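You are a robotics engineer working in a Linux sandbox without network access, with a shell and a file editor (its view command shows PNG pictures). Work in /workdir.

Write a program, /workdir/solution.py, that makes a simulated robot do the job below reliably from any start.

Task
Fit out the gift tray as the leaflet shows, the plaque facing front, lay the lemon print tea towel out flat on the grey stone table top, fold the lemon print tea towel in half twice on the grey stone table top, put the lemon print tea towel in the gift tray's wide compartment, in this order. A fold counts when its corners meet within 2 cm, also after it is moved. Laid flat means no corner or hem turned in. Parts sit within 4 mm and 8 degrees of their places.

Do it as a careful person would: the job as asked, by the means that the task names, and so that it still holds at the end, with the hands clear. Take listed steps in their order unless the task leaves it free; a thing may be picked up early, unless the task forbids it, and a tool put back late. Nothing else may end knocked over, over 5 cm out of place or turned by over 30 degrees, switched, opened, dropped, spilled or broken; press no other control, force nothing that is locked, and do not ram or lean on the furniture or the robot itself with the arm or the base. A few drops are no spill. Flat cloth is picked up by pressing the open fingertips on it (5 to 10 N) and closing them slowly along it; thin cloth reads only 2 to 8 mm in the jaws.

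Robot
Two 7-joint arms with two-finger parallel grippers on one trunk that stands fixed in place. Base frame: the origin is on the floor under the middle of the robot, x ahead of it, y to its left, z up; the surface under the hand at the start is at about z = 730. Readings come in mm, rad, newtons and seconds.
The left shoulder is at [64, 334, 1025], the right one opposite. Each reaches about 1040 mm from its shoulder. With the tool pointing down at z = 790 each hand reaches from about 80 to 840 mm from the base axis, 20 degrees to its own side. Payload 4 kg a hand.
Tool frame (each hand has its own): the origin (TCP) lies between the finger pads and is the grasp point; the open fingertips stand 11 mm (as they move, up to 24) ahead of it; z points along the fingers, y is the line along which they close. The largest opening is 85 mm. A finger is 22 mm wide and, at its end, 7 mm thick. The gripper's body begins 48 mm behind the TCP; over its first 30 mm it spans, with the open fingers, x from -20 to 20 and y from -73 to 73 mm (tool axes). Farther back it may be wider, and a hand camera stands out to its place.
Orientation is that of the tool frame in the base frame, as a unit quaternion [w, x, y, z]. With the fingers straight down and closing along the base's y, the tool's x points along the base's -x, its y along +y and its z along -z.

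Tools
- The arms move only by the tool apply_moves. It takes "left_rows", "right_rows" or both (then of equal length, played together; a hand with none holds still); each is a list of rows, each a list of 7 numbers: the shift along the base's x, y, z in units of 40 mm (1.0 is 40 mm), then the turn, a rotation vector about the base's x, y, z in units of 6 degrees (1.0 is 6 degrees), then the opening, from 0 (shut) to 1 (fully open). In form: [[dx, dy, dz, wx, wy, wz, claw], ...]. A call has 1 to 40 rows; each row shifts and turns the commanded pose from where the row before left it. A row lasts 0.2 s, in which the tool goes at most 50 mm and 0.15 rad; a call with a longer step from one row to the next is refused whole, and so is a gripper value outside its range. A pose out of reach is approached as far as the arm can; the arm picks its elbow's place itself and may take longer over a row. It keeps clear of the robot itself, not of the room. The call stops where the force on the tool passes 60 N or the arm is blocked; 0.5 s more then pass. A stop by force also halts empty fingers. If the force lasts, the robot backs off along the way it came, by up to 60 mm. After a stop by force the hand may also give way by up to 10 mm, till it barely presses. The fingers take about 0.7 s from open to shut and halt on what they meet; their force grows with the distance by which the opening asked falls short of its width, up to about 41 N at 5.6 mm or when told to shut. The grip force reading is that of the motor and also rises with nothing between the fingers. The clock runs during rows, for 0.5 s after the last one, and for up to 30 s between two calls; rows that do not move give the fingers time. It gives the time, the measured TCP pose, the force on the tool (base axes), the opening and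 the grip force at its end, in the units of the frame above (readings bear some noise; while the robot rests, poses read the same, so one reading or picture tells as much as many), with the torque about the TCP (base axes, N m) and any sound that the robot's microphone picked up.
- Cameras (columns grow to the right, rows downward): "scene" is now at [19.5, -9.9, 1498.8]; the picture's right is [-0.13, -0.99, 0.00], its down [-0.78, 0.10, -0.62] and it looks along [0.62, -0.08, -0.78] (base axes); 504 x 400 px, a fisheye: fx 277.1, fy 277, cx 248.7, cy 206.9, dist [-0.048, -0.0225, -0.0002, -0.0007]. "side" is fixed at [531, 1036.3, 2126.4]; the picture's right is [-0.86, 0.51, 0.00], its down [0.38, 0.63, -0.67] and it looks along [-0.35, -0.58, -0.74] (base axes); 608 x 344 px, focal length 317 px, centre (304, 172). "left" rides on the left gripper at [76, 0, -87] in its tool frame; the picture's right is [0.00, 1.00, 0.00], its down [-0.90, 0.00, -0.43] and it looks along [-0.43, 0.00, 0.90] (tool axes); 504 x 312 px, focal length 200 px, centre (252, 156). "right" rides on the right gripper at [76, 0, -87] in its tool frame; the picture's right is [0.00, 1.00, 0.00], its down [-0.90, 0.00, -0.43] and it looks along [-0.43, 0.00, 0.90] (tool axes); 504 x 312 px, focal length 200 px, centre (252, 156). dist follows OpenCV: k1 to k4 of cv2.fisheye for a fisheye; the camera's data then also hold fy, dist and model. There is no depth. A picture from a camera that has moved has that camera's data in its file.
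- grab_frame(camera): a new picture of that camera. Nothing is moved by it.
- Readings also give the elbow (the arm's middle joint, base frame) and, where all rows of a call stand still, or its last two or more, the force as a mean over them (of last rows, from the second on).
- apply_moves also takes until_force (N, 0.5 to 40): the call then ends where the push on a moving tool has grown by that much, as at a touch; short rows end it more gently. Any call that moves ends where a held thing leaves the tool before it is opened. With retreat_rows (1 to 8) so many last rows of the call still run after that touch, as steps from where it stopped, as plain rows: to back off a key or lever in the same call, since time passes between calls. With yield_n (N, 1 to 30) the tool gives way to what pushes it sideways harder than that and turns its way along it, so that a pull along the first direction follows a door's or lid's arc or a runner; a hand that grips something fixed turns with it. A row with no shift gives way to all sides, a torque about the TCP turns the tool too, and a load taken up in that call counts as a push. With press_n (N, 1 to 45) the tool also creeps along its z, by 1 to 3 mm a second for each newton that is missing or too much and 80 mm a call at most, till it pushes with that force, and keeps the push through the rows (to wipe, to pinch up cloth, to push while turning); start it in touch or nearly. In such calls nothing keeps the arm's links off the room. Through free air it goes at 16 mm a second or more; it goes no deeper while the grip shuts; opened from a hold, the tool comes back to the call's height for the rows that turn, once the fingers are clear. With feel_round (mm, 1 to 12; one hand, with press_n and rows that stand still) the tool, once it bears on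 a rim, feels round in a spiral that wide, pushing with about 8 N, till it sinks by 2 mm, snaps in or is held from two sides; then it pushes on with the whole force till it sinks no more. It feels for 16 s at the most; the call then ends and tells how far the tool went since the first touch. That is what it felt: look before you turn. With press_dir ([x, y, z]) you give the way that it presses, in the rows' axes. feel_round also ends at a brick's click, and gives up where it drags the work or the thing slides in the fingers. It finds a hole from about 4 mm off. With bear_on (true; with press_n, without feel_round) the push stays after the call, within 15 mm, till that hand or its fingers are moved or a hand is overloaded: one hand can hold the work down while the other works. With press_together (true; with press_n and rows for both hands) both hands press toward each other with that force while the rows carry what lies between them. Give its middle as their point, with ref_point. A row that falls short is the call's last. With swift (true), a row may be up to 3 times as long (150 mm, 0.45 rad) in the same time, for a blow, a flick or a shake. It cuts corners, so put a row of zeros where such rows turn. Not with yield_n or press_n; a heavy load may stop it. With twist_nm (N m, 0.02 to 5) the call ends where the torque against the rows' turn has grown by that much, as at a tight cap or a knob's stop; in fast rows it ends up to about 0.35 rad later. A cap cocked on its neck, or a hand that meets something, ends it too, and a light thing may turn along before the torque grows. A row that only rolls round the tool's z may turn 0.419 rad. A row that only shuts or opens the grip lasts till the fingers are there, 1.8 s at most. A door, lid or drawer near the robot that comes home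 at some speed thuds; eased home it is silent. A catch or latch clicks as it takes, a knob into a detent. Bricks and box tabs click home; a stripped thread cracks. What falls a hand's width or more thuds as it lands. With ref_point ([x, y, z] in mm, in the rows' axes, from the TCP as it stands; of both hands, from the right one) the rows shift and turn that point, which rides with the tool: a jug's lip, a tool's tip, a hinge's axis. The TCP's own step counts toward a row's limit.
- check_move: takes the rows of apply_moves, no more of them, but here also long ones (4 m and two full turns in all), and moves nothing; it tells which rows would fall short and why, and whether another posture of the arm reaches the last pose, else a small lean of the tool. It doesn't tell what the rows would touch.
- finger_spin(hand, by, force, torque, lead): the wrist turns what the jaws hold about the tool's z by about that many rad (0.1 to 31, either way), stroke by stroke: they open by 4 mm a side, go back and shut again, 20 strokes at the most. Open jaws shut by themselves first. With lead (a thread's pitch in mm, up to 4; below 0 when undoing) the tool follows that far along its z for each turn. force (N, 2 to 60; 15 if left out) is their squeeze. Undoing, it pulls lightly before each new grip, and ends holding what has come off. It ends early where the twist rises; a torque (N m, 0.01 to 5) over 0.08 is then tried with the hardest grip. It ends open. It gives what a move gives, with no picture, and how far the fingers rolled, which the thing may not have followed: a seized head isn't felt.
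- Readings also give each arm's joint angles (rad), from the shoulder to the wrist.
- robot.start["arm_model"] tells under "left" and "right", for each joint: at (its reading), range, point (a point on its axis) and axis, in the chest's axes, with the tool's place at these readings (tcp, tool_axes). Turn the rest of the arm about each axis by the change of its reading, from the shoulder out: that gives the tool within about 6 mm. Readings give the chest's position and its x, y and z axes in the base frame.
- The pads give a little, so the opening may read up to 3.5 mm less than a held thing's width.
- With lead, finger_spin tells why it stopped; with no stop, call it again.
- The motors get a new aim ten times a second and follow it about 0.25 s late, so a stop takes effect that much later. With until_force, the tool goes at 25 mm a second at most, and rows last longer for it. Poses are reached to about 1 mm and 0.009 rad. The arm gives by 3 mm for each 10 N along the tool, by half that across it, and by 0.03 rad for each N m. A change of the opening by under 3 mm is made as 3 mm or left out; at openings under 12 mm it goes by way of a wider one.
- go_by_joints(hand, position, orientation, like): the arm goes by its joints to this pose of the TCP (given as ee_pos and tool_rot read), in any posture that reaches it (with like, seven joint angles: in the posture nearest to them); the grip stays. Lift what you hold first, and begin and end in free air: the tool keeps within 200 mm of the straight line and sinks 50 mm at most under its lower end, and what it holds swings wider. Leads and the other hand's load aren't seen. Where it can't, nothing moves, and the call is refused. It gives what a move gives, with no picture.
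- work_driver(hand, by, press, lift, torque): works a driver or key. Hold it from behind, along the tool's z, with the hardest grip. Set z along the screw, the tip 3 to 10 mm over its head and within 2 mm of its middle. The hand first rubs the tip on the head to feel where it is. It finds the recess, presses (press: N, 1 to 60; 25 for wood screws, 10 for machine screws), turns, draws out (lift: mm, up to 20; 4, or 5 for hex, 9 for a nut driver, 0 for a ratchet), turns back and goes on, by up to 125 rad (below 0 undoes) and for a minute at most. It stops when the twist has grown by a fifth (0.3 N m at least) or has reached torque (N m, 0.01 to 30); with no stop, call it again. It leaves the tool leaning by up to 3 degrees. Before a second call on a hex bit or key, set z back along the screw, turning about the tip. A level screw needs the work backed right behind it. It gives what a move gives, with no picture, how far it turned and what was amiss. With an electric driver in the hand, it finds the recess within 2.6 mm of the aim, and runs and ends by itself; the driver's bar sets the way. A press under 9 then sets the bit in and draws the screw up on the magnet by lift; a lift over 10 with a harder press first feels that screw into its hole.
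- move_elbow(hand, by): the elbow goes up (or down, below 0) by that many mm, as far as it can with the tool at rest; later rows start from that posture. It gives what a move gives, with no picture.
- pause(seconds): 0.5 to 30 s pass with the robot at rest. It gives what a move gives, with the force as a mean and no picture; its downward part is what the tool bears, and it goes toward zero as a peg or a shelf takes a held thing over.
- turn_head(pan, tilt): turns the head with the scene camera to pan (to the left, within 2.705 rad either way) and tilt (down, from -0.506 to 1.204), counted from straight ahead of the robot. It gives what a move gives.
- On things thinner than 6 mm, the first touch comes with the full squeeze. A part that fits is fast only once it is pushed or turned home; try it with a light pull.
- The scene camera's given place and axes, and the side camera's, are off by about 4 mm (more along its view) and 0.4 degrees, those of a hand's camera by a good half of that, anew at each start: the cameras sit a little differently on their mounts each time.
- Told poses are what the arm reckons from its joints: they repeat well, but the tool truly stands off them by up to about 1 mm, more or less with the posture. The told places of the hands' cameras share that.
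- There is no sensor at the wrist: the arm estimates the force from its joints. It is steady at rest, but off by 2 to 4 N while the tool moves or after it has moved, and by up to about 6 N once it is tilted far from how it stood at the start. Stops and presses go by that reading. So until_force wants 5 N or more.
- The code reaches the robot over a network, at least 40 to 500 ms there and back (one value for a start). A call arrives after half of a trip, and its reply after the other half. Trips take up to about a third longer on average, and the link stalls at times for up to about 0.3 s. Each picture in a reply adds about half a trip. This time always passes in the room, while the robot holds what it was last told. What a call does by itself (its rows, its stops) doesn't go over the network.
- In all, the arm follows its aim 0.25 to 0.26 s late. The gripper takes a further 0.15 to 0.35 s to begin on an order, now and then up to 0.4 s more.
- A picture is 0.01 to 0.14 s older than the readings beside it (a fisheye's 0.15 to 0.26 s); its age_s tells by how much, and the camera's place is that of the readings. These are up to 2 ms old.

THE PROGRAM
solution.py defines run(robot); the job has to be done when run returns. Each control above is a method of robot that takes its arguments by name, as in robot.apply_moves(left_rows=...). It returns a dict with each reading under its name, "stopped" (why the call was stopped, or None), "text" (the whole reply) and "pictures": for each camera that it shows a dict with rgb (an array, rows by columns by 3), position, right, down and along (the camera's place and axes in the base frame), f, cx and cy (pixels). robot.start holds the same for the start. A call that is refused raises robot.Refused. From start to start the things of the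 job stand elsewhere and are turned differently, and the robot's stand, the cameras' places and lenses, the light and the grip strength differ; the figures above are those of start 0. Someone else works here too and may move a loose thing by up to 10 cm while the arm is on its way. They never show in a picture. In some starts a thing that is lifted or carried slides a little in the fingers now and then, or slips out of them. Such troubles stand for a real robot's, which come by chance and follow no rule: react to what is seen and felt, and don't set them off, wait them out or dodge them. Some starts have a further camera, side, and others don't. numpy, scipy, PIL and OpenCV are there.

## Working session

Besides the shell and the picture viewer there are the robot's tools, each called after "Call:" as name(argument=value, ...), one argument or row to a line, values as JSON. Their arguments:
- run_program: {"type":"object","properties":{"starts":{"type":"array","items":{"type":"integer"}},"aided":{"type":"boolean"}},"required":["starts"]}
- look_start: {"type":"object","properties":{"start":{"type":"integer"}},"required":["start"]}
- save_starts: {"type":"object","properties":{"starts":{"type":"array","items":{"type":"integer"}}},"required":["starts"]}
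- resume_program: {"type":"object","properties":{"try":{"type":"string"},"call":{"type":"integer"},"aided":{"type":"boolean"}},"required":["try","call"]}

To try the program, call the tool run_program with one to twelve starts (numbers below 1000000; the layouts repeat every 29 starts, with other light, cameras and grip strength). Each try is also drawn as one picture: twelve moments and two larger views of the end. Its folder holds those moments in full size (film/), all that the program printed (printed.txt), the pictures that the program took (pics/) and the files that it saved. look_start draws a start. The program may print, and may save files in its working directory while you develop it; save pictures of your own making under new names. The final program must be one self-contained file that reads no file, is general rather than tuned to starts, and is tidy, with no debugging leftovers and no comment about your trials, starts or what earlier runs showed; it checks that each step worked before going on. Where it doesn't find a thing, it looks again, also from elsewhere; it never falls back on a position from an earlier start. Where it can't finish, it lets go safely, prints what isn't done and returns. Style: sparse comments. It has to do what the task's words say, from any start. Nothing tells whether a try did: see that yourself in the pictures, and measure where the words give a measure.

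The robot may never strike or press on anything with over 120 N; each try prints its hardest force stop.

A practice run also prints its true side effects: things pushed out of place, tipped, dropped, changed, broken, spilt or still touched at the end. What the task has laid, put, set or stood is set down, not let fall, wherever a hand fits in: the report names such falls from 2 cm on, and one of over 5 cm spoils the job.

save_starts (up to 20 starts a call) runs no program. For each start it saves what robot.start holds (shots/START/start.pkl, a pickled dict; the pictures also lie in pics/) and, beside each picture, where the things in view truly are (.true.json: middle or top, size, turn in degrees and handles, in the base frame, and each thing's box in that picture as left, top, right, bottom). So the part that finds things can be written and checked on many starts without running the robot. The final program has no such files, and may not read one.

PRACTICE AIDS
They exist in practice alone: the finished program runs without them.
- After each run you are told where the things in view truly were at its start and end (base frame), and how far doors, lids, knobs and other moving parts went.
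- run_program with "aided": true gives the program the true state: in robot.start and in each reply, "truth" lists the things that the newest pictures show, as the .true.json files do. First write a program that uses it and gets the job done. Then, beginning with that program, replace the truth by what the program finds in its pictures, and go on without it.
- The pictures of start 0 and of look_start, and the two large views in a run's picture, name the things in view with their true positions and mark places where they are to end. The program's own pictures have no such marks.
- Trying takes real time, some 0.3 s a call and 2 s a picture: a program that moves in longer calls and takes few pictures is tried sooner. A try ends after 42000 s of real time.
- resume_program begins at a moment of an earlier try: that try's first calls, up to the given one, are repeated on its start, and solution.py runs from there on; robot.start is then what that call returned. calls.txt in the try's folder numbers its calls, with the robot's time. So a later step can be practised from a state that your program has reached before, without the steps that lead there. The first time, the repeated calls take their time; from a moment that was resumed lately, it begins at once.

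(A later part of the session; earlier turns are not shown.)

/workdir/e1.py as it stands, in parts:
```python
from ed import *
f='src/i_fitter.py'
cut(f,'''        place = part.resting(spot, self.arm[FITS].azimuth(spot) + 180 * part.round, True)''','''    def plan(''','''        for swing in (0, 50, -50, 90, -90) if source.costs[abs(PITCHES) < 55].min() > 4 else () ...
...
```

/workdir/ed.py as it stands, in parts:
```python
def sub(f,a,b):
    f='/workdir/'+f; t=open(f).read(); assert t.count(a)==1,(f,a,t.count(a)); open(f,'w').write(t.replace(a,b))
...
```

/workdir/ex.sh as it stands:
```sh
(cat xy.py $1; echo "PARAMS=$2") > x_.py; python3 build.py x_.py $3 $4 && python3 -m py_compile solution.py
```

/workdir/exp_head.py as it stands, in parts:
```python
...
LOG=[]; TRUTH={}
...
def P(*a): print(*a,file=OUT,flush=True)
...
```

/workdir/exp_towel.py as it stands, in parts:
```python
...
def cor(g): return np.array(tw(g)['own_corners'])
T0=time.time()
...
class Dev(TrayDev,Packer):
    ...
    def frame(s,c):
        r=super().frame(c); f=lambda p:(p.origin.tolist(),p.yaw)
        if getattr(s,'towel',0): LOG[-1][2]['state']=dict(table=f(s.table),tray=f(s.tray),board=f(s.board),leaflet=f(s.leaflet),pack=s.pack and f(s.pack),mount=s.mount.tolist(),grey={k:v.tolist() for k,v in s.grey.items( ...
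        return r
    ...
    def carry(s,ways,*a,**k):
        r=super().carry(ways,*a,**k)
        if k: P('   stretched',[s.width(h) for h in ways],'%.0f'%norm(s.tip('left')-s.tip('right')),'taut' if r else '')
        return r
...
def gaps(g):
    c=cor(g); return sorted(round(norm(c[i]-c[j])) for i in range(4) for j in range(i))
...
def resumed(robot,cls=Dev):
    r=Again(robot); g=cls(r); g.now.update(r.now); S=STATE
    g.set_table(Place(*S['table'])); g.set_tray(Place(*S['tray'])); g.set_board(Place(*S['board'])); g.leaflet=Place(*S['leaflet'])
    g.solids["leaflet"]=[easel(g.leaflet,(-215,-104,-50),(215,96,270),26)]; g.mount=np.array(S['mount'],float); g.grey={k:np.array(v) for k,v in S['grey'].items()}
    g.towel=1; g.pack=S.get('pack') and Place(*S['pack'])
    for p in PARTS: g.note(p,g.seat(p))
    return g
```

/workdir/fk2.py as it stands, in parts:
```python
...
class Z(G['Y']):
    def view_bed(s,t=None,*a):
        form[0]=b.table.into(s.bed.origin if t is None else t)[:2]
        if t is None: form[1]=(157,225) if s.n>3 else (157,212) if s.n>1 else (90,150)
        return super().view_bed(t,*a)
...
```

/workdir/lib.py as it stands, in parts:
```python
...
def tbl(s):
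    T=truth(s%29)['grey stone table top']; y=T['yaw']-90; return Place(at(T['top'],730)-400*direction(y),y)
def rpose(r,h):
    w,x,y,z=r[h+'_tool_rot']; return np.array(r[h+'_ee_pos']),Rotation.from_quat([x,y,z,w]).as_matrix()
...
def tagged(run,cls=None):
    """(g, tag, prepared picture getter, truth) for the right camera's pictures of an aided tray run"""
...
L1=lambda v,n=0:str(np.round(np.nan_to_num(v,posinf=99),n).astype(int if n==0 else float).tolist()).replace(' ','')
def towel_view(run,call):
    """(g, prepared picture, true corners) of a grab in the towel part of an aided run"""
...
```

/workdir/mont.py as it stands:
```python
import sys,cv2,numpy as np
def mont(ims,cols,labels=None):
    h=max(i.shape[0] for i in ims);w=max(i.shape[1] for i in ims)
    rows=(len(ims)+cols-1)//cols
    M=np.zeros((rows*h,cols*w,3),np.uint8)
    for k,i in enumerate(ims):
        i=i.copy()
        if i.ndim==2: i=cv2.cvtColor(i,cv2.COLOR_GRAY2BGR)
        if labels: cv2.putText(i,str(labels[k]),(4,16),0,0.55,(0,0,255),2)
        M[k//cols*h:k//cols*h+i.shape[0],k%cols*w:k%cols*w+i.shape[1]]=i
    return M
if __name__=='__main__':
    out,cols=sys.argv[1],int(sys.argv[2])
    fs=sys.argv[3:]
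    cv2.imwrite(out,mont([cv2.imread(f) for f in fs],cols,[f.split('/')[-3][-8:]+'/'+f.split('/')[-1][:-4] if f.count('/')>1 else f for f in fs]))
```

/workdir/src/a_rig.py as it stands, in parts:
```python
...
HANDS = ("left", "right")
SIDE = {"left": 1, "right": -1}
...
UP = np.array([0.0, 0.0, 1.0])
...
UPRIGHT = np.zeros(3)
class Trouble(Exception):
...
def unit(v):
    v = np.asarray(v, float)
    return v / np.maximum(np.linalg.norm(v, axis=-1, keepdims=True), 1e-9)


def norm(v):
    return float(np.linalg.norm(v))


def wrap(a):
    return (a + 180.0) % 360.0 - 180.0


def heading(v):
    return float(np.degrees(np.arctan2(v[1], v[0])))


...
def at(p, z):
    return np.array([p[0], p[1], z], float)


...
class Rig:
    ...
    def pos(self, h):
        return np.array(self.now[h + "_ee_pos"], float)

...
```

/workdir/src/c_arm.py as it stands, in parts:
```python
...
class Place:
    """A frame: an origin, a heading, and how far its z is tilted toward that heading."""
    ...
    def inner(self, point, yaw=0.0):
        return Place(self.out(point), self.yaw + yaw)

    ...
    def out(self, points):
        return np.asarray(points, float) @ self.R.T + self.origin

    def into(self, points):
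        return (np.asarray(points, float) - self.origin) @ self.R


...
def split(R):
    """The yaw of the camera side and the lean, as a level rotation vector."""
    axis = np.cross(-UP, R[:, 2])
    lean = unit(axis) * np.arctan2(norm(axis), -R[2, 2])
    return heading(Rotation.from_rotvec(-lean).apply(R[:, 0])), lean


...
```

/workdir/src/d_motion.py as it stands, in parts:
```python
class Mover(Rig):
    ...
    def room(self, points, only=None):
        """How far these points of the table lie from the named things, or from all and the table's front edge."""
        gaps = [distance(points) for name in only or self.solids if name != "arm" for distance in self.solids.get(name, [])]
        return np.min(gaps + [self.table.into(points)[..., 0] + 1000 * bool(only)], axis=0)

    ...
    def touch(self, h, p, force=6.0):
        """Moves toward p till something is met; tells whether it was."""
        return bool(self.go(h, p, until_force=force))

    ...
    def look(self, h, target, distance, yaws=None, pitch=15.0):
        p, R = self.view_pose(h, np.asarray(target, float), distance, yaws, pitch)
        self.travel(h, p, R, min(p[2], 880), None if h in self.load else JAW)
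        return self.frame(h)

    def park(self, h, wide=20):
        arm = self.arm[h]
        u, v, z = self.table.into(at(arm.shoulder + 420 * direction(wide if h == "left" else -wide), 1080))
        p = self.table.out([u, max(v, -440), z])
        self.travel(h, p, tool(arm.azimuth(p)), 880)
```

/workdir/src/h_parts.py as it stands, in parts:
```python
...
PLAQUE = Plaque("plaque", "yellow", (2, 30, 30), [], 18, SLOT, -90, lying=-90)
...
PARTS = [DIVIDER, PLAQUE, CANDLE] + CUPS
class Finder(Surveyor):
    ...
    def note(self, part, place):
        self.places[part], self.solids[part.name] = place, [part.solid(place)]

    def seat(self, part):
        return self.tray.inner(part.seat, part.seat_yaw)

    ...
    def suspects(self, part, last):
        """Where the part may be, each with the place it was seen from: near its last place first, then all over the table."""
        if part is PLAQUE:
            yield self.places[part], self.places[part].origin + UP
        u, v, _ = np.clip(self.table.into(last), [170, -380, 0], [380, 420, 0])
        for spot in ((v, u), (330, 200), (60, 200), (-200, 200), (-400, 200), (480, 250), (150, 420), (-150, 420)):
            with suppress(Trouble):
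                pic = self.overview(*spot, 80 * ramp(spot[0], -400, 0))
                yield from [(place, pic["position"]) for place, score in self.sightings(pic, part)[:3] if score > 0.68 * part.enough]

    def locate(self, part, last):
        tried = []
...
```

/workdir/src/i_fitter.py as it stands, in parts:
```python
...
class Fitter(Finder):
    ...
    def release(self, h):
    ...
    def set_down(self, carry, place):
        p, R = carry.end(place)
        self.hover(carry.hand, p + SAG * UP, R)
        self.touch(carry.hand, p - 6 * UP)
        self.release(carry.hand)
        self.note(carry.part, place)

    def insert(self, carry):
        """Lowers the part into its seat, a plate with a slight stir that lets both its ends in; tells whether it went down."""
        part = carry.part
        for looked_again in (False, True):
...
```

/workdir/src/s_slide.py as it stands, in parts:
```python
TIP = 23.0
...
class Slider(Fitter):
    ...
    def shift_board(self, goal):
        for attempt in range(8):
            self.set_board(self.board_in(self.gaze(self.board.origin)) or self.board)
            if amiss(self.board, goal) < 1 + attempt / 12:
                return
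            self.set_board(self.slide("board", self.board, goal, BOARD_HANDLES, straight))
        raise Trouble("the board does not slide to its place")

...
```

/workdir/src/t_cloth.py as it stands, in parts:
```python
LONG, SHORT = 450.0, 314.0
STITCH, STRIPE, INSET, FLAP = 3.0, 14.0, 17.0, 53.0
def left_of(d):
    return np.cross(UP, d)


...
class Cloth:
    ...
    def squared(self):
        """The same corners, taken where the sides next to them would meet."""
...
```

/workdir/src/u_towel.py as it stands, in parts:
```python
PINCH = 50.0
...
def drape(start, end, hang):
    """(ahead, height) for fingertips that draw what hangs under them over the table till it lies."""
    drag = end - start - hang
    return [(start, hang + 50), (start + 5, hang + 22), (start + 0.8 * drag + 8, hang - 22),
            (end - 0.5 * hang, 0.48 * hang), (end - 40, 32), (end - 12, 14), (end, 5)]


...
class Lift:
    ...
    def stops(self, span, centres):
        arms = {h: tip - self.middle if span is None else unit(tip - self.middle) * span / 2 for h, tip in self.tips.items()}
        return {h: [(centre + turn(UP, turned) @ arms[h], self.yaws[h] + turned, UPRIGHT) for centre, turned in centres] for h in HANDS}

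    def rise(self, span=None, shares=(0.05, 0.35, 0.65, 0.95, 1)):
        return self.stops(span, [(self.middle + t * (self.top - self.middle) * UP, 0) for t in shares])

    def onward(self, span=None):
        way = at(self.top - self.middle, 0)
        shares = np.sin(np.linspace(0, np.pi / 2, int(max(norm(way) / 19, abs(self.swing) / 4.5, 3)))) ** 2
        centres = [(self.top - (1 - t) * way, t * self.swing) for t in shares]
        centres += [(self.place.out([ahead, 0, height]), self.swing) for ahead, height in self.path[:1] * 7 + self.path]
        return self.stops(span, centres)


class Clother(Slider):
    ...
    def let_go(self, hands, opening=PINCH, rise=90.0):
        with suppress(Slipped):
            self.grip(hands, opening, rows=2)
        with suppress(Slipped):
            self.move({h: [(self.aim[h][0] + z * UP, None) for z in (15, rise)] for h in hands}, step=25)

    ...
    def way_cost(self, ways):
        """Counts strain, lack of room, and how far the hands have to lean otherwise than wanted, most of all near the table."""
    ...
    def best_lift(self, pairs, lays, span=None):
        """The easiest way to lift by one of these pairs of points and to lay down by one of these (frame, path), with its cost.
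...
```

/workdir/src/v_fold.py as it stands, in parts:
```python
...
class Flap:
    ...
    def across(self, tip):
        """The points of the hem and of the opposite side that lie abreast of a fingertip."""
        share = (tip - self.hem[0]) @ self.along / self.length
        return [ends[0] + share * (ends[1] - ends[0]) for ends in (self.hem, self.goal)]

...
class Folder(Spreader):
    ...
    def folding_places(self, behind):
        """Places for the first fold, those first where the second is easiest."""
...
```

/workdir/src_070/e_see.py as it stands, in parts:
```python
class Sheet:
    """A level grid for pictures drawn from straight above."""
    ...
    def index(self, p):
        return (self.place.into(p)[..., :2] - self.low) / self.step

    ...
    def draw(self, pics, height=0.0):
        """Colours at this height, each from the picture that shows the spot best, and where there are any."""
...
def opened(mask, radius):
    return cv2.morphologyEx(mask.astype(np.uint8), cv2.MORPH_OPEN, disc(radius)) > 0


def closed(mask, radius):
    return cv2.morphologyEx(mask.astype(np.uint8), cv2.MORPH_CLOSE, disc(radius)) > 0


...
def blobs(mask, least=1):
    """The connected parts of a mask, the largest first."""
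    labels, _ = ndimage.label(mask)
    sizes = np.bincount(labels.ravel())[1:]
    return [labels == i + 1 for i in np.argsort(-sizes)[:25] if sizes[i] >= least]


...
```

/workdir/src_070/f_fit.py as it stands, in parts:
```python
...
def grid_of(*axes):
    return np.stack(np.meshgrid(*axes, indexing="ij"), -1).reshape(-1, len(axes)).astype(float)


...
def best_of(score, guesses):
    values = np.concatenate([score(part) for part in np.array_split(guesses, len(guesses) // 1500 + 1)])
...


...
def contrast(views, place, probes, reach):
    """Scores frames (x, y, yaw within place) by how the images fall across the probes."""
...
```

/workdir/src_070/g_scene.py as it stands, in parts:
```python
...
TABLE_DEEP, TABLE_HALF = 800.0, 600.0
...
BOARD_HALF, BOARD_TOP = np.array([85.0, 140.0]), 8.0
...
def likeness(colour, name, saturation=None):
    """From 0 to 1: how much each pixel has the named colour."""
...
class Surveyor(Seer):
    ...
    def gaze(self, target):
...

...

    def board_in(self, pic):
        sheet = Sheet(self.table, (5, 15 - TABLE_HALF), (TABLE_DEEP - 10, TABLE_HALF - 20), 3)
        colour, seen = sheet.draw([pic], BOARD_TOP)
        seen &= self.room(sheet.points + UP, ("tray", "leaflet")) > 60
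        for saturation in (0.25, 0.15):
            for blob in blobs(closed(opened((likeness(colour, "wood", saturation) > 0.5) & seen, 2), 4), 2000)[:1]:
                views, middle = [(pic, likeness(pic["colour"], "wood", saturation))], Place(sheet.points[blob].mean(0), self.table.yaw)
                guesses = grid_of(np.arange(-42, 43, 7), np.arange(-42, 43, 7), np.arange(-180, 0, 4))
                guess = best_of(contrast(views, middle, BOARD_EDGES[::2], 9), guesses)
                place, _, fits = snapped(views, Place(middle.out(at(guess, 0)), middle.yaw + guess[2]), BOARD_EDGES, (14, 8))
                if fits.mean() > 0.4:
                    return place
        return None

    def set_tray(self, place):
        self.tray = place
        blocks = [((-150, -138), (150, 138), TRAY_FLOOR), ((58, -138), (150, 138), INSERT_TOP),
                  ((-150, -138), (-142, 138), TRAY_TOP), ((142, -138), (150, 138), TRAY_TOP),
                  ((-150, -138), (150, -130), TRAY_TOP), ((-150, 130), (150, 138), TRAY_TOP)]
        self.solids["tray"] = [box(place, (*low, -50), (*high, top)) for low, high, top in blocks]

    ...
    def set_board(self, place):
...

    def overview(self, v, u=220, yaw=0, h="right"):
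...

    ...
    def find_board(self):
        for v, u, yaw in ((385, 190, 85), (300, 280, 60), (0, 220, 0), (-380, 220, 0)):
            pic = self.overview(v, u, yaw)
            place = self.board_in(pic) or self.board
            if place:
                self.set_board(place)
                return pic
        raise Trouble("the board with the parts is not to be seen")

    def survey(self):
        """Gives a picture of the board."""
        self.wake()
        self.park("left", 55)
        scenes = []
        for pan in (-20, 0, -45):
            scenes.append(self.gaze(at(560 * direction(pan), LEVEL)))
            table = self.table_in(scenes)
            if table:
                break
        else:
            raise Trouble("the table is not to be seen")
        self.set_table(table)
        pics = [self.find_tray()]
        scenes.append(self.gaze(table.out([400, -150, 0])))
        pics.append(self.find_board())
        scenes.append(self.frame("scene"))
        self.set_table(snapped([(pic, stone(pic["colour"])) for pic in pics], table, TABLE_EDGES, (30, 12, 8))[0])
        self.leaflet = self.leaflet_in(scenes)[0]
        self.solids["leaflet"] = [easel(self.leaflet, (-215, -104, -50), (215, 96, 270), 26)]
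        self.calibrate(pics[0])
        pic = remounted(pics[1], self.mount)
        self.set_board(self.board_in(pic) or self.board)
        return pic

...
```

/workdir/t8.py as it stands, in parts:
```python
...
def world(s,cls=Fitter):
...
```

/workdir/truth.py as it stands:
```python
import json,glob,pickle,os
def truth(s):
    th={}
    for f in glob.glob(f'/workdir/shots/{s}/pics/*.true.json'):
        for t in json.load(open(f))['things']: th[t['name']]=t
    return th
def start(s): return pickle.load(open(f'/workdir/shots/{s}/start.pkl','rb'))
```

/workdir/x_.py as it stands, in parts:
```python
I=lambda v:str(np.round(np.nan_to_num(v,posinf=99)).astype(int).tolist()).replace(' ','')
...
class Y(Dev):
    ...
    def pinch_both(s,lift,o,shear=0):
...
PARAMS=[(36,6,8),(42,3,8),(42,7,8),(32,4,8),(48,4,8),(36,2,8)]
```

```bash
cd /workdir && cat ed.py && python3 - <<'E'
from ed import *
s=open('src/g_scene.py').read()
a=s.index('    def board_in('); b=s.index('    def set_tray(')
s=s[:a]+'''    def board_in(self, pic, enough=0.4):
        """The place at which the board's edges fit best; its last place if none fits."""
        sheet = Sheet(self.table, (5, 15 - TABLE_HALF), (TABLE_DEEP - 10, TABLE_HALF - 20), 3)
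        colour, seen = sheet.draw([pic], BOARD_TOP)
        seen &= self.room(sheet.points + UP, ("tray", "leaflet")) > 60
        found, guesses = [(self.board, enough)], grid_of(np.arange(-42, 43, 7), np.arange(-42, 43, 7), np.arange(-180, 0, 4))
        for saturation in (0.25, 0.15):
            views, places = [(pic, likeness(pic["colour"], "wood", saturation))], [self.board]
            for blob in blobs(closed(opened((likeness(colour, "wood", saturation) > 0.5) & seen, 2), 4), 2000)[:1]:
                middle = Place(sheet.points[blob].mean(0), self.table.yaw)
                guess = best_of(contrast(views, middle, BOARD_EDGES[::2], 9), guesses)
                places.append(middle.inner(at(guess, 0), guess[2]))
            for place, _, fits in (snapped(views, place, BOARD_EDGES, (14, 8)) for place in places if place):
                found.append((place, fits.mean()))
        return max(found, key=lambda pair: pair[1])[0]

'''+s[b:]
open('src/g_scene.py','w').write(s)
sub('src/g_scene.py','''        for v, u, yaw in ((385, 190, 85), (300, 280, 60), (0, 220, 0), (-380, 220, 0)):
            pic = self.overview(v, u, yaw)
            place = self.board_in(pic) or self.board
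''','''        for k, spot in enumerate(((385, 190, 85), (300, 280, 60), (420, 170, 40), (0, 220, 0), (-380, 220, 0))):
            pic = self.overview(*spot)
            place = self.board_in(pic, max(0.6 - k / 10, 0.4))
''')
sub('src/g_scene.py','self.set_board(self.board_in(pic) or self.board)','self.set_board(self.board_in(pic))')
sub('src/s_slide.py','self.set_board(self.board_in(self.gaze(self.board.origin)) or self.board)','self.set_board(self.board_in(self.gaze(self.board.origin)))')
E
grep -n "board_in" *.py src/*.py | grep -v "^solution\|^t[0-9]" | cut -c1-150
cat > t65.py <<'E'
from lib import *
from multiprocessing import Pool
def one(run):
    res=[]; prev=None
    for g,tag,get,T in tagged(run):
        if prev=='after' and tag[0]=='' and len(res)<5:
            pic=get(); b=g.board; g.solids['leaflet']=g.solids['tray']
            if pic['position'][2]>1050:
                e=[round(norm(g.board_in(pic).origin-b.origin))]; g.board=None; p=g.board_in(pic,0.6); res.append(e+[p and round(norm(p.origin-b.origin))])
        prev=tag[0]
        if len(res)>=5: break
    return run,res
if __name__=='__main__':
    for run,res in Pool(2).imap(one,['074_start185','074_start189','074_start183','072_start168']): print(run,res)
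E
python3 t65.py
```

```text
def sub(f,a,b):
    f='/workdir/'+f; t=open(f).read(); assert t.count(a)==1,(f,a,t.count(a)); open(f,'w').write(t.replace(a,b))
def cut(f,a,z,b):
    """replace from a up to (not including) z"""
    f='/workdir/'+f; t=open(f).read(); assert t.count(a)==1,(f,a,t.count(a)); i=t.index(a); j=t.index(z,i+len(a)) if z else len(t); open(f,'w').write(t[:i]+b+t[j:])
src/g_scene.py:111:    def board_in(self, pic, enough=0.4):
src/g_scene.py:171:            place = self.board_in(pic, max(0.6 - k / 10, 0.4))
src/g_scene.py:199:        self.set_board(self.board_in(pic))
src/s_slide.py:77:            self.set_board(self.board_in(self.gaze(self.board.origin)))
074_start185 [[1, None], [0, 0], [1, 1], [1, 1], [1, 1]]
074_start189 [[1, 1], [1, 0], [1, None], [1, None], [0, None]]
074_start183 [[1, 1], [2, 2], [1, 1], [2, 2], [2, 2]]
072_start168 [[1, 1], [1, 1], [1, 1], [1, 1], [1, 1]]
```

```bash
cd /workdir && python3 - <<'E'
from ed import *
sub('src/h_parts.py','''        if part is PLAQUE:
            yield self.places[part], self.places[part].origin + UP
''','''        known = [(place, place.origin + UP) for each, place in self.places.items() if each is part]
        yield from known if part is PLAQUE else ()
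''')
sub('src/h_parts.py','''if score > 0.68 * part.enough]
''','''if score > 0.68 * part.enough]
            yield from known
''')
sub('src/i_fitter.py','''        self.touch(carry.hand, p - 6 * UP)
        self.release(carry.hand)
        self.note(carry.part, place)
''','''        self.touch(carry.hand, p - 6 * UP)
        short = self.pos(carry.hand)[2] - p[2]
        self.release(carry.hand)
        self.note(carry.part, place)
        if short > 7:
            raise Trouble(f"the {carry.part.name} has come down on something")
''')
E
for n in 183 185 186 188 190 191 192; do echo "== $n"; grep -E "^FOLD|^TRAY|^END|traced|^X " runs/074_start$n/out.txt | sed -E 's/\[\[.*\]\]//' | cut -c1-90 | tr '\n' ';'; echo; done; sed -n '/def view_pose/,/def table_in/p' src/g_scene.py
```

```text
== 183
FOLD1 [229,322,226,316] 0.99 [1,7] [0,3] gap [7,11] c=401;   traced c=413   6.8 2.8;FOLD2 [232,162,225,159] 0.98 [8,14] gap 28 c=435;X stow the corners of the fold do not meet;FOLD1 [226,324,225,320] 0.99 [0,6] [-1,-3] gap [8,28] c=613;   traced c=627   4.0 2.8;FOLD2 [232,161,227,162] 0.97 [8,4] gap 29 c=650;FOLD2 [232,162,227,162] 0.97 [10,4] gap 29 c=677;   traced c=691 9  4.8 4.4;TRAY 1.00 [223,133,189,161] [8,1] gap 30  44 c=702;END gap 31 ;
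== 185
FOLD1 [226,320,218,310] 0.97 [0,0] [-1,-11] gap [4,13] c=276;   traced c=288   6.5 2.4;FOLD2 [229,156,221,161] 0.97 [10,3] gap 12 c=312;FOLD2 [227,156,223,162] 0.97 [10,6] gap 12 c=338;   traced c=352 19  4.4 4.1;TRAY 1.00 [227,132,216,165] [13,6] gap 13  45 c=363;END gap 13 ;
== 186
FOLD1 [227,319,226,320] 0.99 [1,7] [1,1] gap [6,33] c=309;   traced c=321   3.9 2.7;FOLD2 [229,159,227,163] 0.99 [18,4] gap 32 c=343;X stow the corners of the fold do not meet;FOLD1 [230,315,223,321] 0.98 [1,6] [1,3] gap [8,30] c=541;   traced c=553   4.8 3.3;FOLD2 [232,152,224,148] 0.94 [7,11] gap 29 c=575;FOLD2 [232,154,223,148] 0.94 [7,10] gap 29 c=598;   traced c=612 29  4.5 3.6;TRAY 1.00 [221,145,213,164] [6,3] gap 12  50 c=623;END gap 11 ;
== 188
FOLD1 [226,315,227,317] 0.98 [-1,3] [-1,-3] gap [6,7] c=338;   traced c=350   5.0 3.3;FOLD2 [230,160,221,159] 0.98 [7,7] gap 9 c=372;FOLD2 [229,162,219,158] 0.98 [7,4] gap 9 c=395;   traced c=409 14  4.3 4.3;TRAY 1.00 [226,144,212,162] [10,7] gap 11  40 c=421;END gap 10 ;
== 190
FOLD1 [225,317,226,320] 0.98 [0,13] [1,0] gap [10,11] c=314;   traced c=326   5.3 3.1;FOLD2 [228,160,225,163] 0.98 [10,10] gap 11 c=348;FOLD2 [228,160,224,161] 0.99 [8,7] gap 11 c=371;   traced c=386 13  5.3 3.9;TRAY 1.00 [223,149,207,166] [11,10] gap 14  40 c=397;END gap 15 ;
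== 191
FOLD1 [230,318,227,318] 0.99 [3,4] [0,1] gap [3,6] c=332;   traced c=344   4.1 3.1;FOLD2 [230,159,227,161] 0.99 [14,6] gap 13 c=366;FOLD2 [229,160,223,160] 0.98 [13,3] gap 13 c=390;   traced c=404 30  4.1 3.1;TRAY 1.00 [229,120,204,185] [8,11] gap 48  46 c=416;END gap 48 ;
== 192
FOLD1 [230,319,227,322] 0.98 [1,10] [0,-1] gap [14,22] c=397;   traced c=409   6.3 3.0;FOLD2 [229,163,231,163] 0.98 [10,14] gap 13 c=433;X stow the corners of the fold do not meet;FOLD1 [229,319,221,316] 0.98 [3,4] [0,3] gap [8,9] c=569;   traced c=581   5.5 3.0;FOLD2 [230,158,220,160] 0.98 [13,10] gap 17 c=605;FOLD2 [230,160,223,161] 0.97 [11,10] gap 18 c=616;   traced c=630 13  4.4 3.0;TRAY 1.00 [228,138,207,154] [13,3] gap 15  54 c=642;END gap 15 ;
```

```bash
cd /workdir && cat t62.py | head -30; cat t60.py; grep -n "def view_pose" -A32 src/*.py | cut -d- -f3- | cut -c1-170
```

```text
import re,sys,glob,numpy as np
for d in sorted(glob.glob('runs/*_start*')):
    try: lines=open(d+'/out.txt').read().split('\n')
    except Exception: continue
    prev=None
    for l in lines:
        m=re.match(r'S(\d+)r .*?c=(\d+).*?(\[\[.*\]\]) ([\d.]+)',l)
        if not m: continue
        try: c=np.array(eval(m[3]),float)
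        except Exception: continue
        if c.shape!=(4,3): continue
        o=float(m[4])
        if prev is not None and prev[1]>0.95 and 0.47<o<0.56:
            p=prev[0]; sg='+' if np.cross(p[2]-p[0],p[3]-p[1])[2]>0 else '-'
            print(d[5:].replace('_start','/'),m[2],sg,p[:,2].astype(int).tolist(),[round(np.linalg.norm(c[i]-c[i+1])) for i in (0,2)],c[:,2].astype(int).tolist(),end=' | ')
        prev=(c,o)
"""t60.py RUN cols start:call:corner ...: zoom on a true corner"""
from lib import *
ims=[];names=[]
for a in sys.argv[3:]:
    s,c,k=map(int,a.split(':')); run=f'{sys.argv[1]}_start{s}'
    g,pic,co=towel_view(run,c); uv=project(pic,co); u,v=uv[k]; Z=5; R=26
    M=np.array([[Z,0,-Z*(u-R)],[0,Z,-Z*(v-R)]]); im=cv2.warpAffine(pic['rgb'][...,::-1].copy(),M,(2*R*Z,2*R*Z),flags=cv2.INTER_CUBIC)
    for i,q in enumerate(uv): cv2.circle(im,tuple(int(x) for x in M@np.r_[q,1]),3,(0,0,255) if i==k else (0,255,0),1)
    ims.append(im); names.append(a+' z%d'%(co[k][2]-730))
cv2.imwrite('v/b.png',mont(ims,int(sys.argv[2]),names))
src/d_motion.py:128:    def view_pose(self, h, target, distance, yaws=None, pitch=15.0):
        """A pose whose camera has the target in the part of the picture that the fingers leave free."""
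        arm, best = self.arm[h], (np.inf, None)
        base = arm.azimuth(target)
        for rank, yaw in enumerate(base + np.arange(-150, 151, 30) if yaws is None else yaws):
            for extra in (0, -15, 15, 30, 45):
                R = tool(yaw, pitch + extra)
                p = target - distance * (R @ unit([-0.22, 0, 1])) - R @ CAMERA_AT
                cost = self.cost(h, p, R, JAW, room=35) + abs(extra) / 25
                cost += np.degrees(norm(rotvec(R @ self.aim[h][1].T))) / 250 if yaws is None else rank / 10
                best = min(best, (cost, (p, R)), key=lambda b: b[0])
        if best[1] is None:
            raise Trouble(f"no view of {np.round(target)} for the {h} hand")
        return best[1]

    def look(self, h, target, distance, yaws=None, pitch=15.0):
        p, R = self.view_pose(h, np.asarray(target, float), distance, yaws, pitch)
        self.travel(h, p, R, min(p[2], 880), None if h in self.load else JAW)
        return self.frame(h)

    def park(self, h, wide=20):
        arm = self.arm[h]
        u, v, z = self.table.into(at(arm.shoulder + 420 * direction(wide if h == "left" else -wide), 1080))
        p = self.table.out([u, max(v, -440), z])
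        self.travel(h, p, tool(arm.azimuth(p)), 880)
```

```bash
cd /workdir && python3 t62.py | tr '|' '\n' | grep "^ *07[04]" | tr '\n' '|' | tr -d ' '; python3 - <<'E'
from lib import *
import re
for f in sorted(glob.glob('runs/074_*/out.txt')):
    for l in open(f):
        m=re.match(r'FOLD1.*gap \[(\d+),(\d+)\] c=(\d+)',l)
        if m and int(m[2])>24:
            g,pic,co=towel_view(f.split('/')[1],int(m[3])); print(f[14:17],m[3],L1(g.pack.into(co)),'u',L1(g.table.into(g.pack.out([[-192,-157,0],[-192,157,0]]))[:,0]))
E
```

```text
070/145404-[2,12,1,1][15,8][3,15,3,1]|070/145691-[2,8,1,1][11,5][1,10,7,4]|070/147294+[1,6,1,2][15,18][1,7,3,1]|070/147688-[3,1,1,1][14,11][3,1,1,5]|070/149288+[1,14,1,6][236,231][1,14,1,5]|070/150490-[1,7,1,1][10,10][3,8,4,2]|070/150741+[4,1,3,12][11,26][1,3,13,1]|070/151317-[1,1,1,1][8,10][1,3,3,1]|070/151638+[1,1,4,1][5,5][1,1,1,1]|070/151804-[4,15,1,15][10,34][1,8,1,1]|070/152295+[1,1,1,6][7,9][1,2,1,9]|070/153344-[1,1,1,1][7,9][1,2,2,1]|070/155335+[11,5,1,4][16,13][1,8,1,1]|074/181415-[8,1,1,22][9,32][1,3,1,1]|074/182605+[1,18,1,1][27,4][5,21,5,3]|074/183401+[6,13,1,1][11,7][9,1,1,3]|074/183613+[7,2,1,24][8,27][1,6,2,1]|074/185276+[1,1,1,4][4,13][2,1,1,5]|074/186309-[1,1,8,1][33,6][1,1,1,3]|074/186541-[1,15,8,1][31,8][1,1,1,3]|074/187326+[1,1,1,11][5,13][1,1,6,1]|074/188338-[1,1,1,1][7,6][1,1,2,1]|074/190314-[1,1,1,2][11,10][2,1,1,5]|074/191332-[1,1,1,1][6,3][2,1,1,3]|074/192397-[1,1,1,1][14,22][3,1,1,2]|074/192569+[6,2,1,1][8,9][7,1,1,1]|181 415 [[-120,-158,1],[-127,-152,3],[-125,157,1],[-101,136,1]] u [72,-22]
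182 605 [[-117,152,5],[-111,130,21],[-118,-160,5],[-115,-159,3]] u [39,-23]
183 613 [[-122,149,1],[-126,154,6],[-127,-159,2],[-103,-145,1]] u [118,45]
186 309 [[-126,160,1],[-101,138,1],[-121,-156,1],[-127,-154,3]] u [34,-16]
186 541 [[-122,159,1],[-102,136,1],[-118,-159,1],[-125,-156,3]] u [34,-16]
```

```bash
cd /workdir && python3 - <<'E'
from lib import *
import re
for f in sorted(glob.glob('runs/07[04]_*/out.txt')):
    prev=None; Lg=None
    for l in open(f):
        m=re.match(r'S(\d+)r .*?c=(\d+).*?(\[\[.*\]\]) ([\d.]+)',l)
        if not m: continue
        c=np.array(eval(m[3]),float); o=float(m[4])
        if prev is not None and prev[1]>0.95 and 0.47<o<0.56:
            Lg=Lg or pickle.load(open(f[:-7]+'log.pkl','rb')); e=Lg[int(m[2])-1][2]; S=e['state']
            if S.get('pack'):
                pack,table=Place(*S['pack']),Place(*S['table']); co=pack.into([o for o in e['truth'] if 'towel' in o['name']][0]['own_corners'])
                u=table.into(pack.out([[-192,-157,0],[-192,157,0]]))[:,0]
                out=[]
                for i in (0,2):
                    side=int(co[i,1]>0); out.append('%s u%d pre%s gap%d'%('RL'[side],u[side],L1(prev[0][i:i+2,2]),norm(co[i]-co[i+1])))
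                print(f[5:8],f[14:17],m[2],*sorted(out),end=' | ')
        prev=(c,o)
E
python3 - <<'E'
from lib import *
print([(s,round(tbl(s).yaw),round(tbl(s).into([0,0,730])[0])) for s in range(29)])
E
```

```text
070 145 404 L u8 pre[1,1] gap8 R u73 pre[2,12] gap15 | 070 145 691 L u8 pre[1,1] gap5 R u73 pre[2,8] gap11 | 070 147 294 L u25 pre[1,6] gap15 R u117 pre[1,2] gap17 | 070 147 688 L u25 pre[3,1] gap14 R u117 pre[1,1] gap12 | 070 150 490 L u39 pre[1,1] gap9 R u95 pre[1,7] gap10 | 070 150 741 L u39 pre[4,1] gap11 R u95 pre[3,12] gap25 | 070 151 317 L u-9 pre[1,1] gap9 R u56 pre[1,1] gap8 | 070 151 638 L u-9 pre[4,1] gap5 R u56 pre[1,1] gap5 | 070 151 804 L u-9 pre[1,15] gap33 R u56 pre[4,15] gap10 | 070 152 295 L u9 pre[1,6] gap8 R u105 pre[1,1] gap7 | 070 153 344 L u-22 pre[1,1] gap9 R u38 pre[1,1] gap7 | 070 155 335 L u43 pre[11,5] gap16 R u105 pre[1,4] gap12 | 074 181 415 L u-21 pre[1,22] gap31 R u72 pre[8,1] gap9 | 074 182 605 L u-22 pre[1,18] gap27 R u39 pre[1,1] gap3 | 074 183 401 L u45 pre[1,1] gap6 R u117 pre[6,13] gap10 | 074 183 613 L u45 pre[7,2] gap8 R u117 pre[1,24] gap27 | 074 185 276 L u-27 pre[1,4] gap12 R u68 pre[1,1] gap4 | 074 186 309 L u-16 pre[1,1] gap33 R u34 pre[8,1] gap6 | 074 186 541 L u-16 pre[1,15] gap30 R u34 pre[8,1] gap8 | 074 187 326 L u15 pre[1,1] gap4 R u62 pre[1,11] gap12 | 074 188 338 L u-4 pre[1,1] gap5 R u66 pre[1,1] gap6 | 074 190 314 L u-15 pre[1,1] gap10 R u55 pre[1,2] gap10 | 074 191 332 L u-2 pre[1,1] gap6 R u80 pre[1,1] gap3 | 074 192 397 L u5 pre[1,1] gap13 R u55 pre[1,1] gap21 | 074 192 569 L u5 pre[1,1] gap9 R u55 pre[6,2] gap8 | [(0, 1, -229), (1, 3, -233), (2, -4, -210), (3, 5, -218), (4, 4, -191), (5, 2, -200), (6, 1, -229), (7, -5, -222), (8, 2, -260), (9, 0, -192), (10, 2, -194), (11, -5, -223), (12, 4, -209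), (13, 5, -228), (14, 0, -203), (15, -5, -234), (16, 0, -208), (17, -2, -197), (18, 4, -215), (19, 6, -200), (20, -2, -208), (21, -2, -212), (22, -5, -228), (23, 5, -234), (24, 4, -191), (25, 7, -198), (26, -3, -202), (27, 2, -226), (28, -2, -209)]
```

```bash
cd /workdir && python3 - <<'E'
from lib import *
import re
for f in sorted(glob.glob('runs/074_*/out.txt')):
    Lg=None
    for l in open(f):
        m=re.match(r'FOLD1.*gap \[(\d+),(\d+)\] c=(\d+)',l)
        if not m: continue
        Lg=Lg or pickle.load(open(f[:-7]+'log.pkl','rb')); c=int(m[3]); pack=Place(*Lg[c-1][2]['state']['pack']); out=[]
        for i in range(c-14,c):
            n,a,r,_=Lg[i-1]; o=[o for o in r.get('truth') or [] if 'towel' in o['name']]
            if n=='apply_moves' and o and 'left_rows' in a and 'right_rows' in a and r['left_gripper_width']<10:
                tips=np.array([(lambda p,R:pack.into(p+TIP*R[:,2]))(*rpose(r,h)) for h in HANDS]); co=pack.into(o[0]['own_corners'])
                if tips[0,2]>100: out.append('%d:x%d z%d %s dx%s'%(len(a['left_rows']),tips[:,0].mean(),tips[:,2].mean(),L1(tips[:,2].mean()-co[:,2]),L1(co[:,0]-tips[:,0].mean()) if abs(tips[0,0]-tips[1,0])<9 else ''))
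        if out: print(f[14:17],c,*out)
E
```

```text
181 415 14:x61 z245 [211,210,208,201] dx 40:x-138 z183 [183,183,194,183] dx[-34,-48,-47,-20]
182 605 15:x20 z245 [204,191,218,220] dx 40:x-121 z172 [172,155,172,172] dx[-48,-57,-69,-57]
183 401 15:x-24 z247 [209,206,209,209] dx 40:x-103 z161 [153,160,160,159] dx[-84,-72,-70,-84]
183 613 15:x-43 z247 [210,208,210,200] dx 40:x-103 z160 [160,160,160,160] dx[-67,-84,-90,-56]
185 276 14:x-13 z245 [210,211,207,209] dx 40:x-85 z145 [144,144,144,150] dx[-108,-97,-87,-112]
186 309 15:x22 z245 [210,208,200,209] dx 40:x-138 z183 [197,183,180,183] dx[-67,-33,-12,-62]
186 541 15:x-6 z246 [209,195,205,209] dx 40:x-121 z173 [185,164,173,173] dx[-72,-37,-29,-68]
187 326 15:x-27 z245 [211,207,213,205] dx 40:x-121 z173 [172,172,171,172] dx[-51,-57,-74,-55]
188 338 14:x-5 z247 [210,208,209,211] dx 40:x-121 z175 [174,174,173,174] dx[-53,-66,-60,-51]
190 314 14:x32 z246 [209,208,212,210] dx 40:x-138 z185 [186,185,185,185] dx[-48,-39,-38,-50]
191 332 15:x54 z244 [208,205,214,213] dx 40:x-104 z159 [157,159,159,157] dx[-74,-61,-66,-76]
192 397 14:x1 z246 [209,208,211,212] dx 40:x-138 z184 [183,183,183,183] dx[-54,-34,-33,-52]
192 569 15:x-1 z245 [211,209,210,211] dx 40:x-103 z158 [151,158,158,157] dx[-94,-75,-61,-64]
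```

```bash
cd /workdir && grep -n -i "trunk\|torso\|body" src/c_arm.py src/d_motion.py src/e_see.py | cut -c1-200; sed -n '/    def cost/,/^$/p;/    def clearance/,/^$/p;/    def room/,/^$/p' src/d_motion.py; sed -n '/^class Place/,/^class \|^def /p' src/*.py; sed -n '/    def move/,/^$/p;/    def touch/,/^$/p' src/a_rig.py src/d_motion.py; cat t8.py | head -14
```

```text
    def room(self, points, only=None):
        """How far these points of the table lie from the named things, or from all and the table's front edge."""
        gaps = [distance(points) for name in only or self.solids if name != "arm" for distance in self.solids.get(name, [])]
        return np.min(gaps + [self.table.into(points)[..., 0] + 1000 * bool(only)], axis=0)

    def clearance(self, h, p, R, opening, skip=(), load=None):
        points, radii = self.arm[h].balls(p, R, opening)
        if load is not None:
            points, radii = np.vstack([points, load @ R.T + p]), np.r_[radii, np.zeros(len(load))]
        gaps = [(distance(points) - radii).min() for name, group in self.solids.items() if name not in skip
                for distance in group]
        return min(gaps, default=100.0)

    def cost(self, h, p, R, opening, skip=(), rises=(0,), room=12.0):
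        """Infinite for a pose out of reach or in collision; small for an easy one with room around it."""
        strain = max(self.arm[h].strain(p + rise * UP, R) for rise in rises)
        if strain >= 1:
            return np.inf
        gap = min(self.clearance(h, p + rise * UP, R, opening, skip) for rise in rises)
        return np.inf if gap < 1 else strain ** 2 + 3 * max(0, 1 - gap / room) ** 2

class Place:
    """A frame: an origin, a heading, and how far its z is tilted toward that heading."""

    def __init__(self, origin, yaw, tilt=0.0, R=None):
        self.origin = np.array(origin, float)
        self.R = Rotation.from_euler("ZY", [yaw, tilt], degrees=True).as_matrix() if R is None else R
        self.yaw = float(wrap(heading(self.R[:, 1]) - 90))
        self.tilt = float(np.degrees(np.arccos(np.clip(self.R[2, 2], -1, 1))))

    def inner(self, point, yaw=0.0):
        return Place(self.out(point), self.yaw + yaw)

    def moved(self, change):
        """Shifted along and turned about the base's axes (mm, degrees)."""
        return Place(self.origin + change[:3], 0, R=cv2.Rodrigues(np.radians(change[3:]))[0] @ self.R)

    def out(self, points):
        return np.asarray(points, float) @ self.R.T + self.origin

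    def into(self, points):
        return (np.asarray(points, float) - self.origin) @ self.R


def box(place, low, high):
    def move(self, goals, step=45.0, swing=8.0, **options):
        """Moves one or both hands through equally many waypoints (position, rotation[, claw])."""
        tracks = {h: [] for h in goals}
        last = {h: (*self.aim[h], self.claw[h]) for h in goals}
        for k in range(len(next(iter(goals.values())))):
            legs, n = {}, 1
            for h, way in goals.items():
                p0, R0, c0 = last[h]
                p = p0 if way[k][0] is None else np.asarray(way[k][0], float)
                R = R0 if way[k][1] is None else way[k][1]
                c = way[k][2] if len(way[k]) > 2 else c0
                w = rotvec(R @ R0.T)
                n = max(n, int(np.ceil(norm(p - p0) / step)), int(np.ceil(np.degrees(norm(w)) / swing)))
                legs[h], last[h] = (p0, R0, p, w, c), (p, R, c)
            for h, (p0, R0, p, w, c) in legs.items():
                for t in np.arange(1, n + 1) / n:
                    tracks[h].append((p0 + t * (p - p0), Rotation.from_rotvec(t * w).as_matrix() @ R0, c))
        return self.play(tracks, **options)

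    def touch(self, h, p, force=6.0):
        """Moves toward p till something is met; tells whether it was."""
        return bool(self.go(h, p, until_force=force))

from lib import *
import time
LF=pickle.load(open('leaflets.pkl','rb'))
def world(s,cls=Fitter):
    g=cls(Still(start(s))); T=truth(s); g.set_table(tbl(s)); g.set_tray(plc(T['wooden gift tray'])); g.set_board(plc(T['cup board']))
    g.solids['leaflet']=[easel(plc(LF[s]) if s in LF else g.table.inner([600,-290,0],-90),(-215,-104,-50),(215,96,270),26)]
    for p in PARTS:
        o=T[NAMES[p.name]]; g.note(p,Place(o['centre'],o['yaw']-(90 if p is PLAQUE else 0),p.lying if o['tilt']>10 else 0))
    return g
if __name__=='__main__':
  for s in range(29):
    g=world(s); txt=[]; t0=time.time()
    for p in PARTS:
        t=''
```

```bash
cd /workdir && sed -n '/    def strain/,/^$/p;/    def eased/,/^$/p' src/c_arm.py; sed -n '/    def set_table/,/^$/p' src/g_scene.py; sed -n '/    def play/,/^$/p' src/a_rig.py; cat > t66.py <<'E'
from t8 import *
for s in (4,7,8,12,15,25):
    g=world(s,Packer); g.set_board(g.table.inner([625,g.table.into(g.board.origin)[1],0],-90))
    for p in PARTS: g.note(p,g.seat(p))
    place=g.folding_places(192)[0]; hem=g.table.into(place.out([-112,0,0])); out=[]
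    for u in (-30,-50):
        f=g.table.inner([u,hem[1],0])
        for z in (250,190):
            out.append([round(g.way_cost({h:[(f.out([0,SIDE[h]*139,z]),f.yaw+90+sd,UPRIGHT)] for h,sd in zip(HANDS,sides)}),1) for sides in ((0, 180), (180, 180), (0, 0), (180, 0))])
    print(s,L1(place.origin),L1(f.origin),L1(out,1))
E
python3 t66.py; grep -h "unroll\|shear" runs/074_start18[135]/out.txt | head -3 | cut -c1-100
```

```text
    def strain(self, p, R):
        """0 for an easy pose; from 1 on, a joint is too near its end. Takes arrays of poses too."""
        angle = lambda a, b: np.degrees(np.arccos(np.clip((a * b).sum(-1), -1, 1)))
        wrist = p - HAND_LENGTH * R[..., 2]
        out = wrist - self.shoulder
        fore, side = unit(wrist - self.elbow(wrist)), unit(np.cross(UP, out))
        hinge = unit(np.cross(fore, R[..., 2]) + 0.1 * side)
        hinge = hinge * np.where((hinge * side).sum(-1, keepdims=True) > 0, 1, -1)
        d, radius = np.linalg.norm(out, axis=-1), np.linalg.norm(out[..., :2], axis=-1)
        inward = -SIDE[self.hand] * np.degrees(np.arctan2(out[..., 1], out[..., 0]))
        return np.max([0 * d, (d - 685) / 35, (315 - d) / 45, (220 - radius) / 70, (inward - 68) / 14, (angle(fore, R[..., 2]) - 95) / 14,
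                       (angle(-hinge, R[..., 1]) - 135) / 28, (angle(hinge, side) - 55) / 35], axis=0)

    def eased(self, point, R, ahead=0.0, axis=None, most=76):
        """The pose that puts a point this far ahead of the TCP in its place, leant from R no more than is needed."""
        axis = direction(self.azimuth(point) - 90) if axis is None else axis
        leans = np.arange(-most, most + 1, 2.0)
        Rs = Rotation.from_rotvec(np.radians(leans)[:, None] * axis).as_matrix() @ R
        ps = point - ahead * Rs[..., 2]
        k = np.argmin(np.maximum(self.strain(ps, Rs), 0.5) + np.abs(leans) / 2000)
        return ps[k], Rs[k]

    def set_table(self, place):
        """The table stands in a corner of the room; in front of it, the side wall has a door."""
        self.table = place
        self.solids["room"] = [box(place, (-2000, -1500, -800), (2000, -TABLE_HALF, 2000)),
                               box(place, (-2000, -1500, -800), (-80, 160 - TABLE_HALF, 2000)),
                               box(place, (TABLE_DEEP - 40, -1500, -800), (2000, 2000, 2000))]

    def play(self, tracks, **options):
        """Plays equally long lists of (position, rotation, claw), one entry a row."""
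        n = len(next(iter(tracks.values())))
        for i in range(0, n, 40):
            rows = {}
            for h, track in tracks.items():
                p0, R0 = self.aim[h]
                rows[h + "_rows"] = []
                for p, R, claw in track[i:i + 40]:
                    row = [*((p - p0) / 40), *(np.degrees(rotvec(R @ R0.T)) / 6), np.clip(claw, 0, 1)]
                    rows[h + "_rows"].append([round(float(v), 5) for v in row])
                    p0, R0 = p, R
                self.aim[h], self.claw[h] = (p0, R0), claw
            reply = self.call("apply_moves", **rows, **options)
            stopped, short = reply["stopped"], "out of reach" in reply["text"]
            if short and not all(self.there(h, *self.aim[h], 10, 5) for h in tracks):
                stopped = stopped or "out of reach"
            if stopped or short or "press_n" in options:
                for h in tracks:
                    self.aim[h] = self.pose(h)
            if stopped and "left the tool" in stopped:
                raise Slipped("a thing slips out of the fingers")
            if stopped:
                return stopped
        return None

4 [420,-100,730] [151,-136,730] [[99.0,0.2,99.0,0.2],[99.0,0.3,99.0,0.3],[99.0,0.3,99.0,0.3],[99.0,0.3,99.0,0.3]]
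7 [420,-100,730] [163,-112,730] [[0.3,0.2,0.3,0.2],[0.3,0.2,0.3,0.2],[0.5,0.2,0.5,0.2],[0.5,0.2,0.5,0.2]]
8 [460,15,730] [211,-15,730] [[0.1,0.0,0.1,0.0],[0.1,0.0,0.1,0.0],[0.2,0.0,0.2,0.0],[0.2,0.0,0.2,0.0]]
12 [420,-100,730] [169,-135,730] [[99.0,0.1,99.0,0.1],[99.0,0.2,99.0,0.2],[99.0,0.2,99.0,0.2],[99.0,0.2,99.0,0.2]]
15 [440,-80,730] [176,-92,730] [[0.2,0.2,0.2,0.2],[0.2,0.2,0.2,0.2],[0.3,0.2,0.3,0.2],[0.3,0.2,0.3,0.2]]
25 [420,-100,730] [167,-143,730] [[99.0,0.2,99.0,0.2],[99.0,0.2,99.0,0.2],[99.0,0.2,99.0,0.2],[99.0,0.3,99.0,0.3]]
   shear 1
   unroll c=438  [[-111,111,38],[-113,111,37],[-114,154,14],[-92,137,1]] [[77,93,9],[-93,111,14]] 3.
   unroll c=441  [[-111,111,38],[-114,111,36],[-113,153,16],[-92,137,1]] [[79,138,56],[-94,111,14]] 
```

```bash
cd /workdir && cat > x34.py <<'E'
@guarded
def run(robot):
    g=resumed(robot,Y); cloth=g.view_bed()
    # slanting looks at the corners
    corners=cloth.squared()
    for k,c in enumerate(corners):
        inward=unit(unit(corners[k-1]-c)+unit(corners[(k+1)%4]-c))
        for pitch in (65,):
            try:
                pic=g.look('right',c,190,heading(inward)+np.array([0,20,-20]),pitch); t=min(cor(g),key=lambda q:norm(q-c))
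                P('look',k,len(LOG),'slope %.2f'%((c-pic['position'])@inward/(pic['position']-c)[2]),I(t-c))
            except Trouble as e: P('nolook',k)
    g.park('right',30)
    a, b, c, d = np.roll(corners, int(norm(corners[0] - corners[1]) < norm(corners[1] - corners[2])), 0)
    ends, start, hang = cloth.across((a + b) / 2, (c + d) / 2, INSET + 1), -LONG / 4 - 80, (LONG - PINCH) / 2
    pairs = [pair + 2 * left_of(unit(pair[0] - pair[1])) for pair in (ends, ends[::-1])]
    lift = g.best_lift(pairs, [(place, drape(start, hang - LONG / 4, hang)) for place in g.folding_places(-start)])[1]
    g.pinch_both(lift, (PINCH, 58, 66), (a + d - b - c) / 2 @ unit(ends[1] - ends[0]) - 3.5)
    g.carry(lift.rise(), 24); place=g.pack=lift.place
    g.carry({h:w[:-7] for h,w in lift.onward().items()},24); P('hanging',len(LOG))
    edge, askew, end = -g.table.into(place.origin)[0], wrap(g.table.yaw - place.yaw), hang-LONG/4
    P('edge',edge,askew)
    def go(path,step=24,show=True):
        g.carry(lift.stops(None,[(place.out([x,0,z]),lift.swing+s*askew) for x,z,s in path]),step)
        if show: P('  ',I(path[-1][:2]),I(place.into(cor(g))))
    tail=[(end-100,96,0.3),(end-40,32,0.1),(end-12,14,0),(end,5,0)]
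    for n,(kind,*q) in enumerate(PARAMS):
        P(kind,q)
        if n: go([(end-20,60,0),(-40,180,0),(-110,250,0)],show=False)
        if kind=='B':
            back,low=q
            go([(edge-back+30,250,1),(edge-back+8,250,1)]+[(edge-back,250,1)]*5+[(edge-back,low,1)],20)
            if n==0: g.gaze(place.out([edge,0,0])); g.frame('left'); g.frame('right')
            go([(edge+65,low-7,1)],15); go(tail)
        elif kind=='A':
            go([(start+8,250,0)]+[(start,250,0)]*6+[(start,222,0)],20,False); go([(start+15,215,0),(start+75,192,0)],8); go([(x,z,0) for x,z,_ in tail])
        else:
            go([(start+8,250,0)]+[(start,250,0)]*6+[(x,z,0) for x,z in drape(start,end,hang)])
        P('   gaps',I(gaps(g)[:2]),round(time.time()-T0))
    g.let_go(HANDS,26); g.view_bed()
E
./ex.sh x34.py "[('B',35,185),('B',45,175),('B',35,190),('A',),('A',),('O',),('B',35,185),('B',35,185),('A',)]" 074_start181 397 && python3 fk2.py 2>&1 | tail -5 | cut -c1-200
```

```text
    self.shift_board(self.homes["board"])
    ~~~~~~~~~~~~~~~~^^^^^^^^^^^^^^^^^^^^^
  File "/workdir/solution.py", line 1545, in shift_board
    raise Trouble("the board does not slide to its place")
<run_path>.Trouble: the board does not slide to its place
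```

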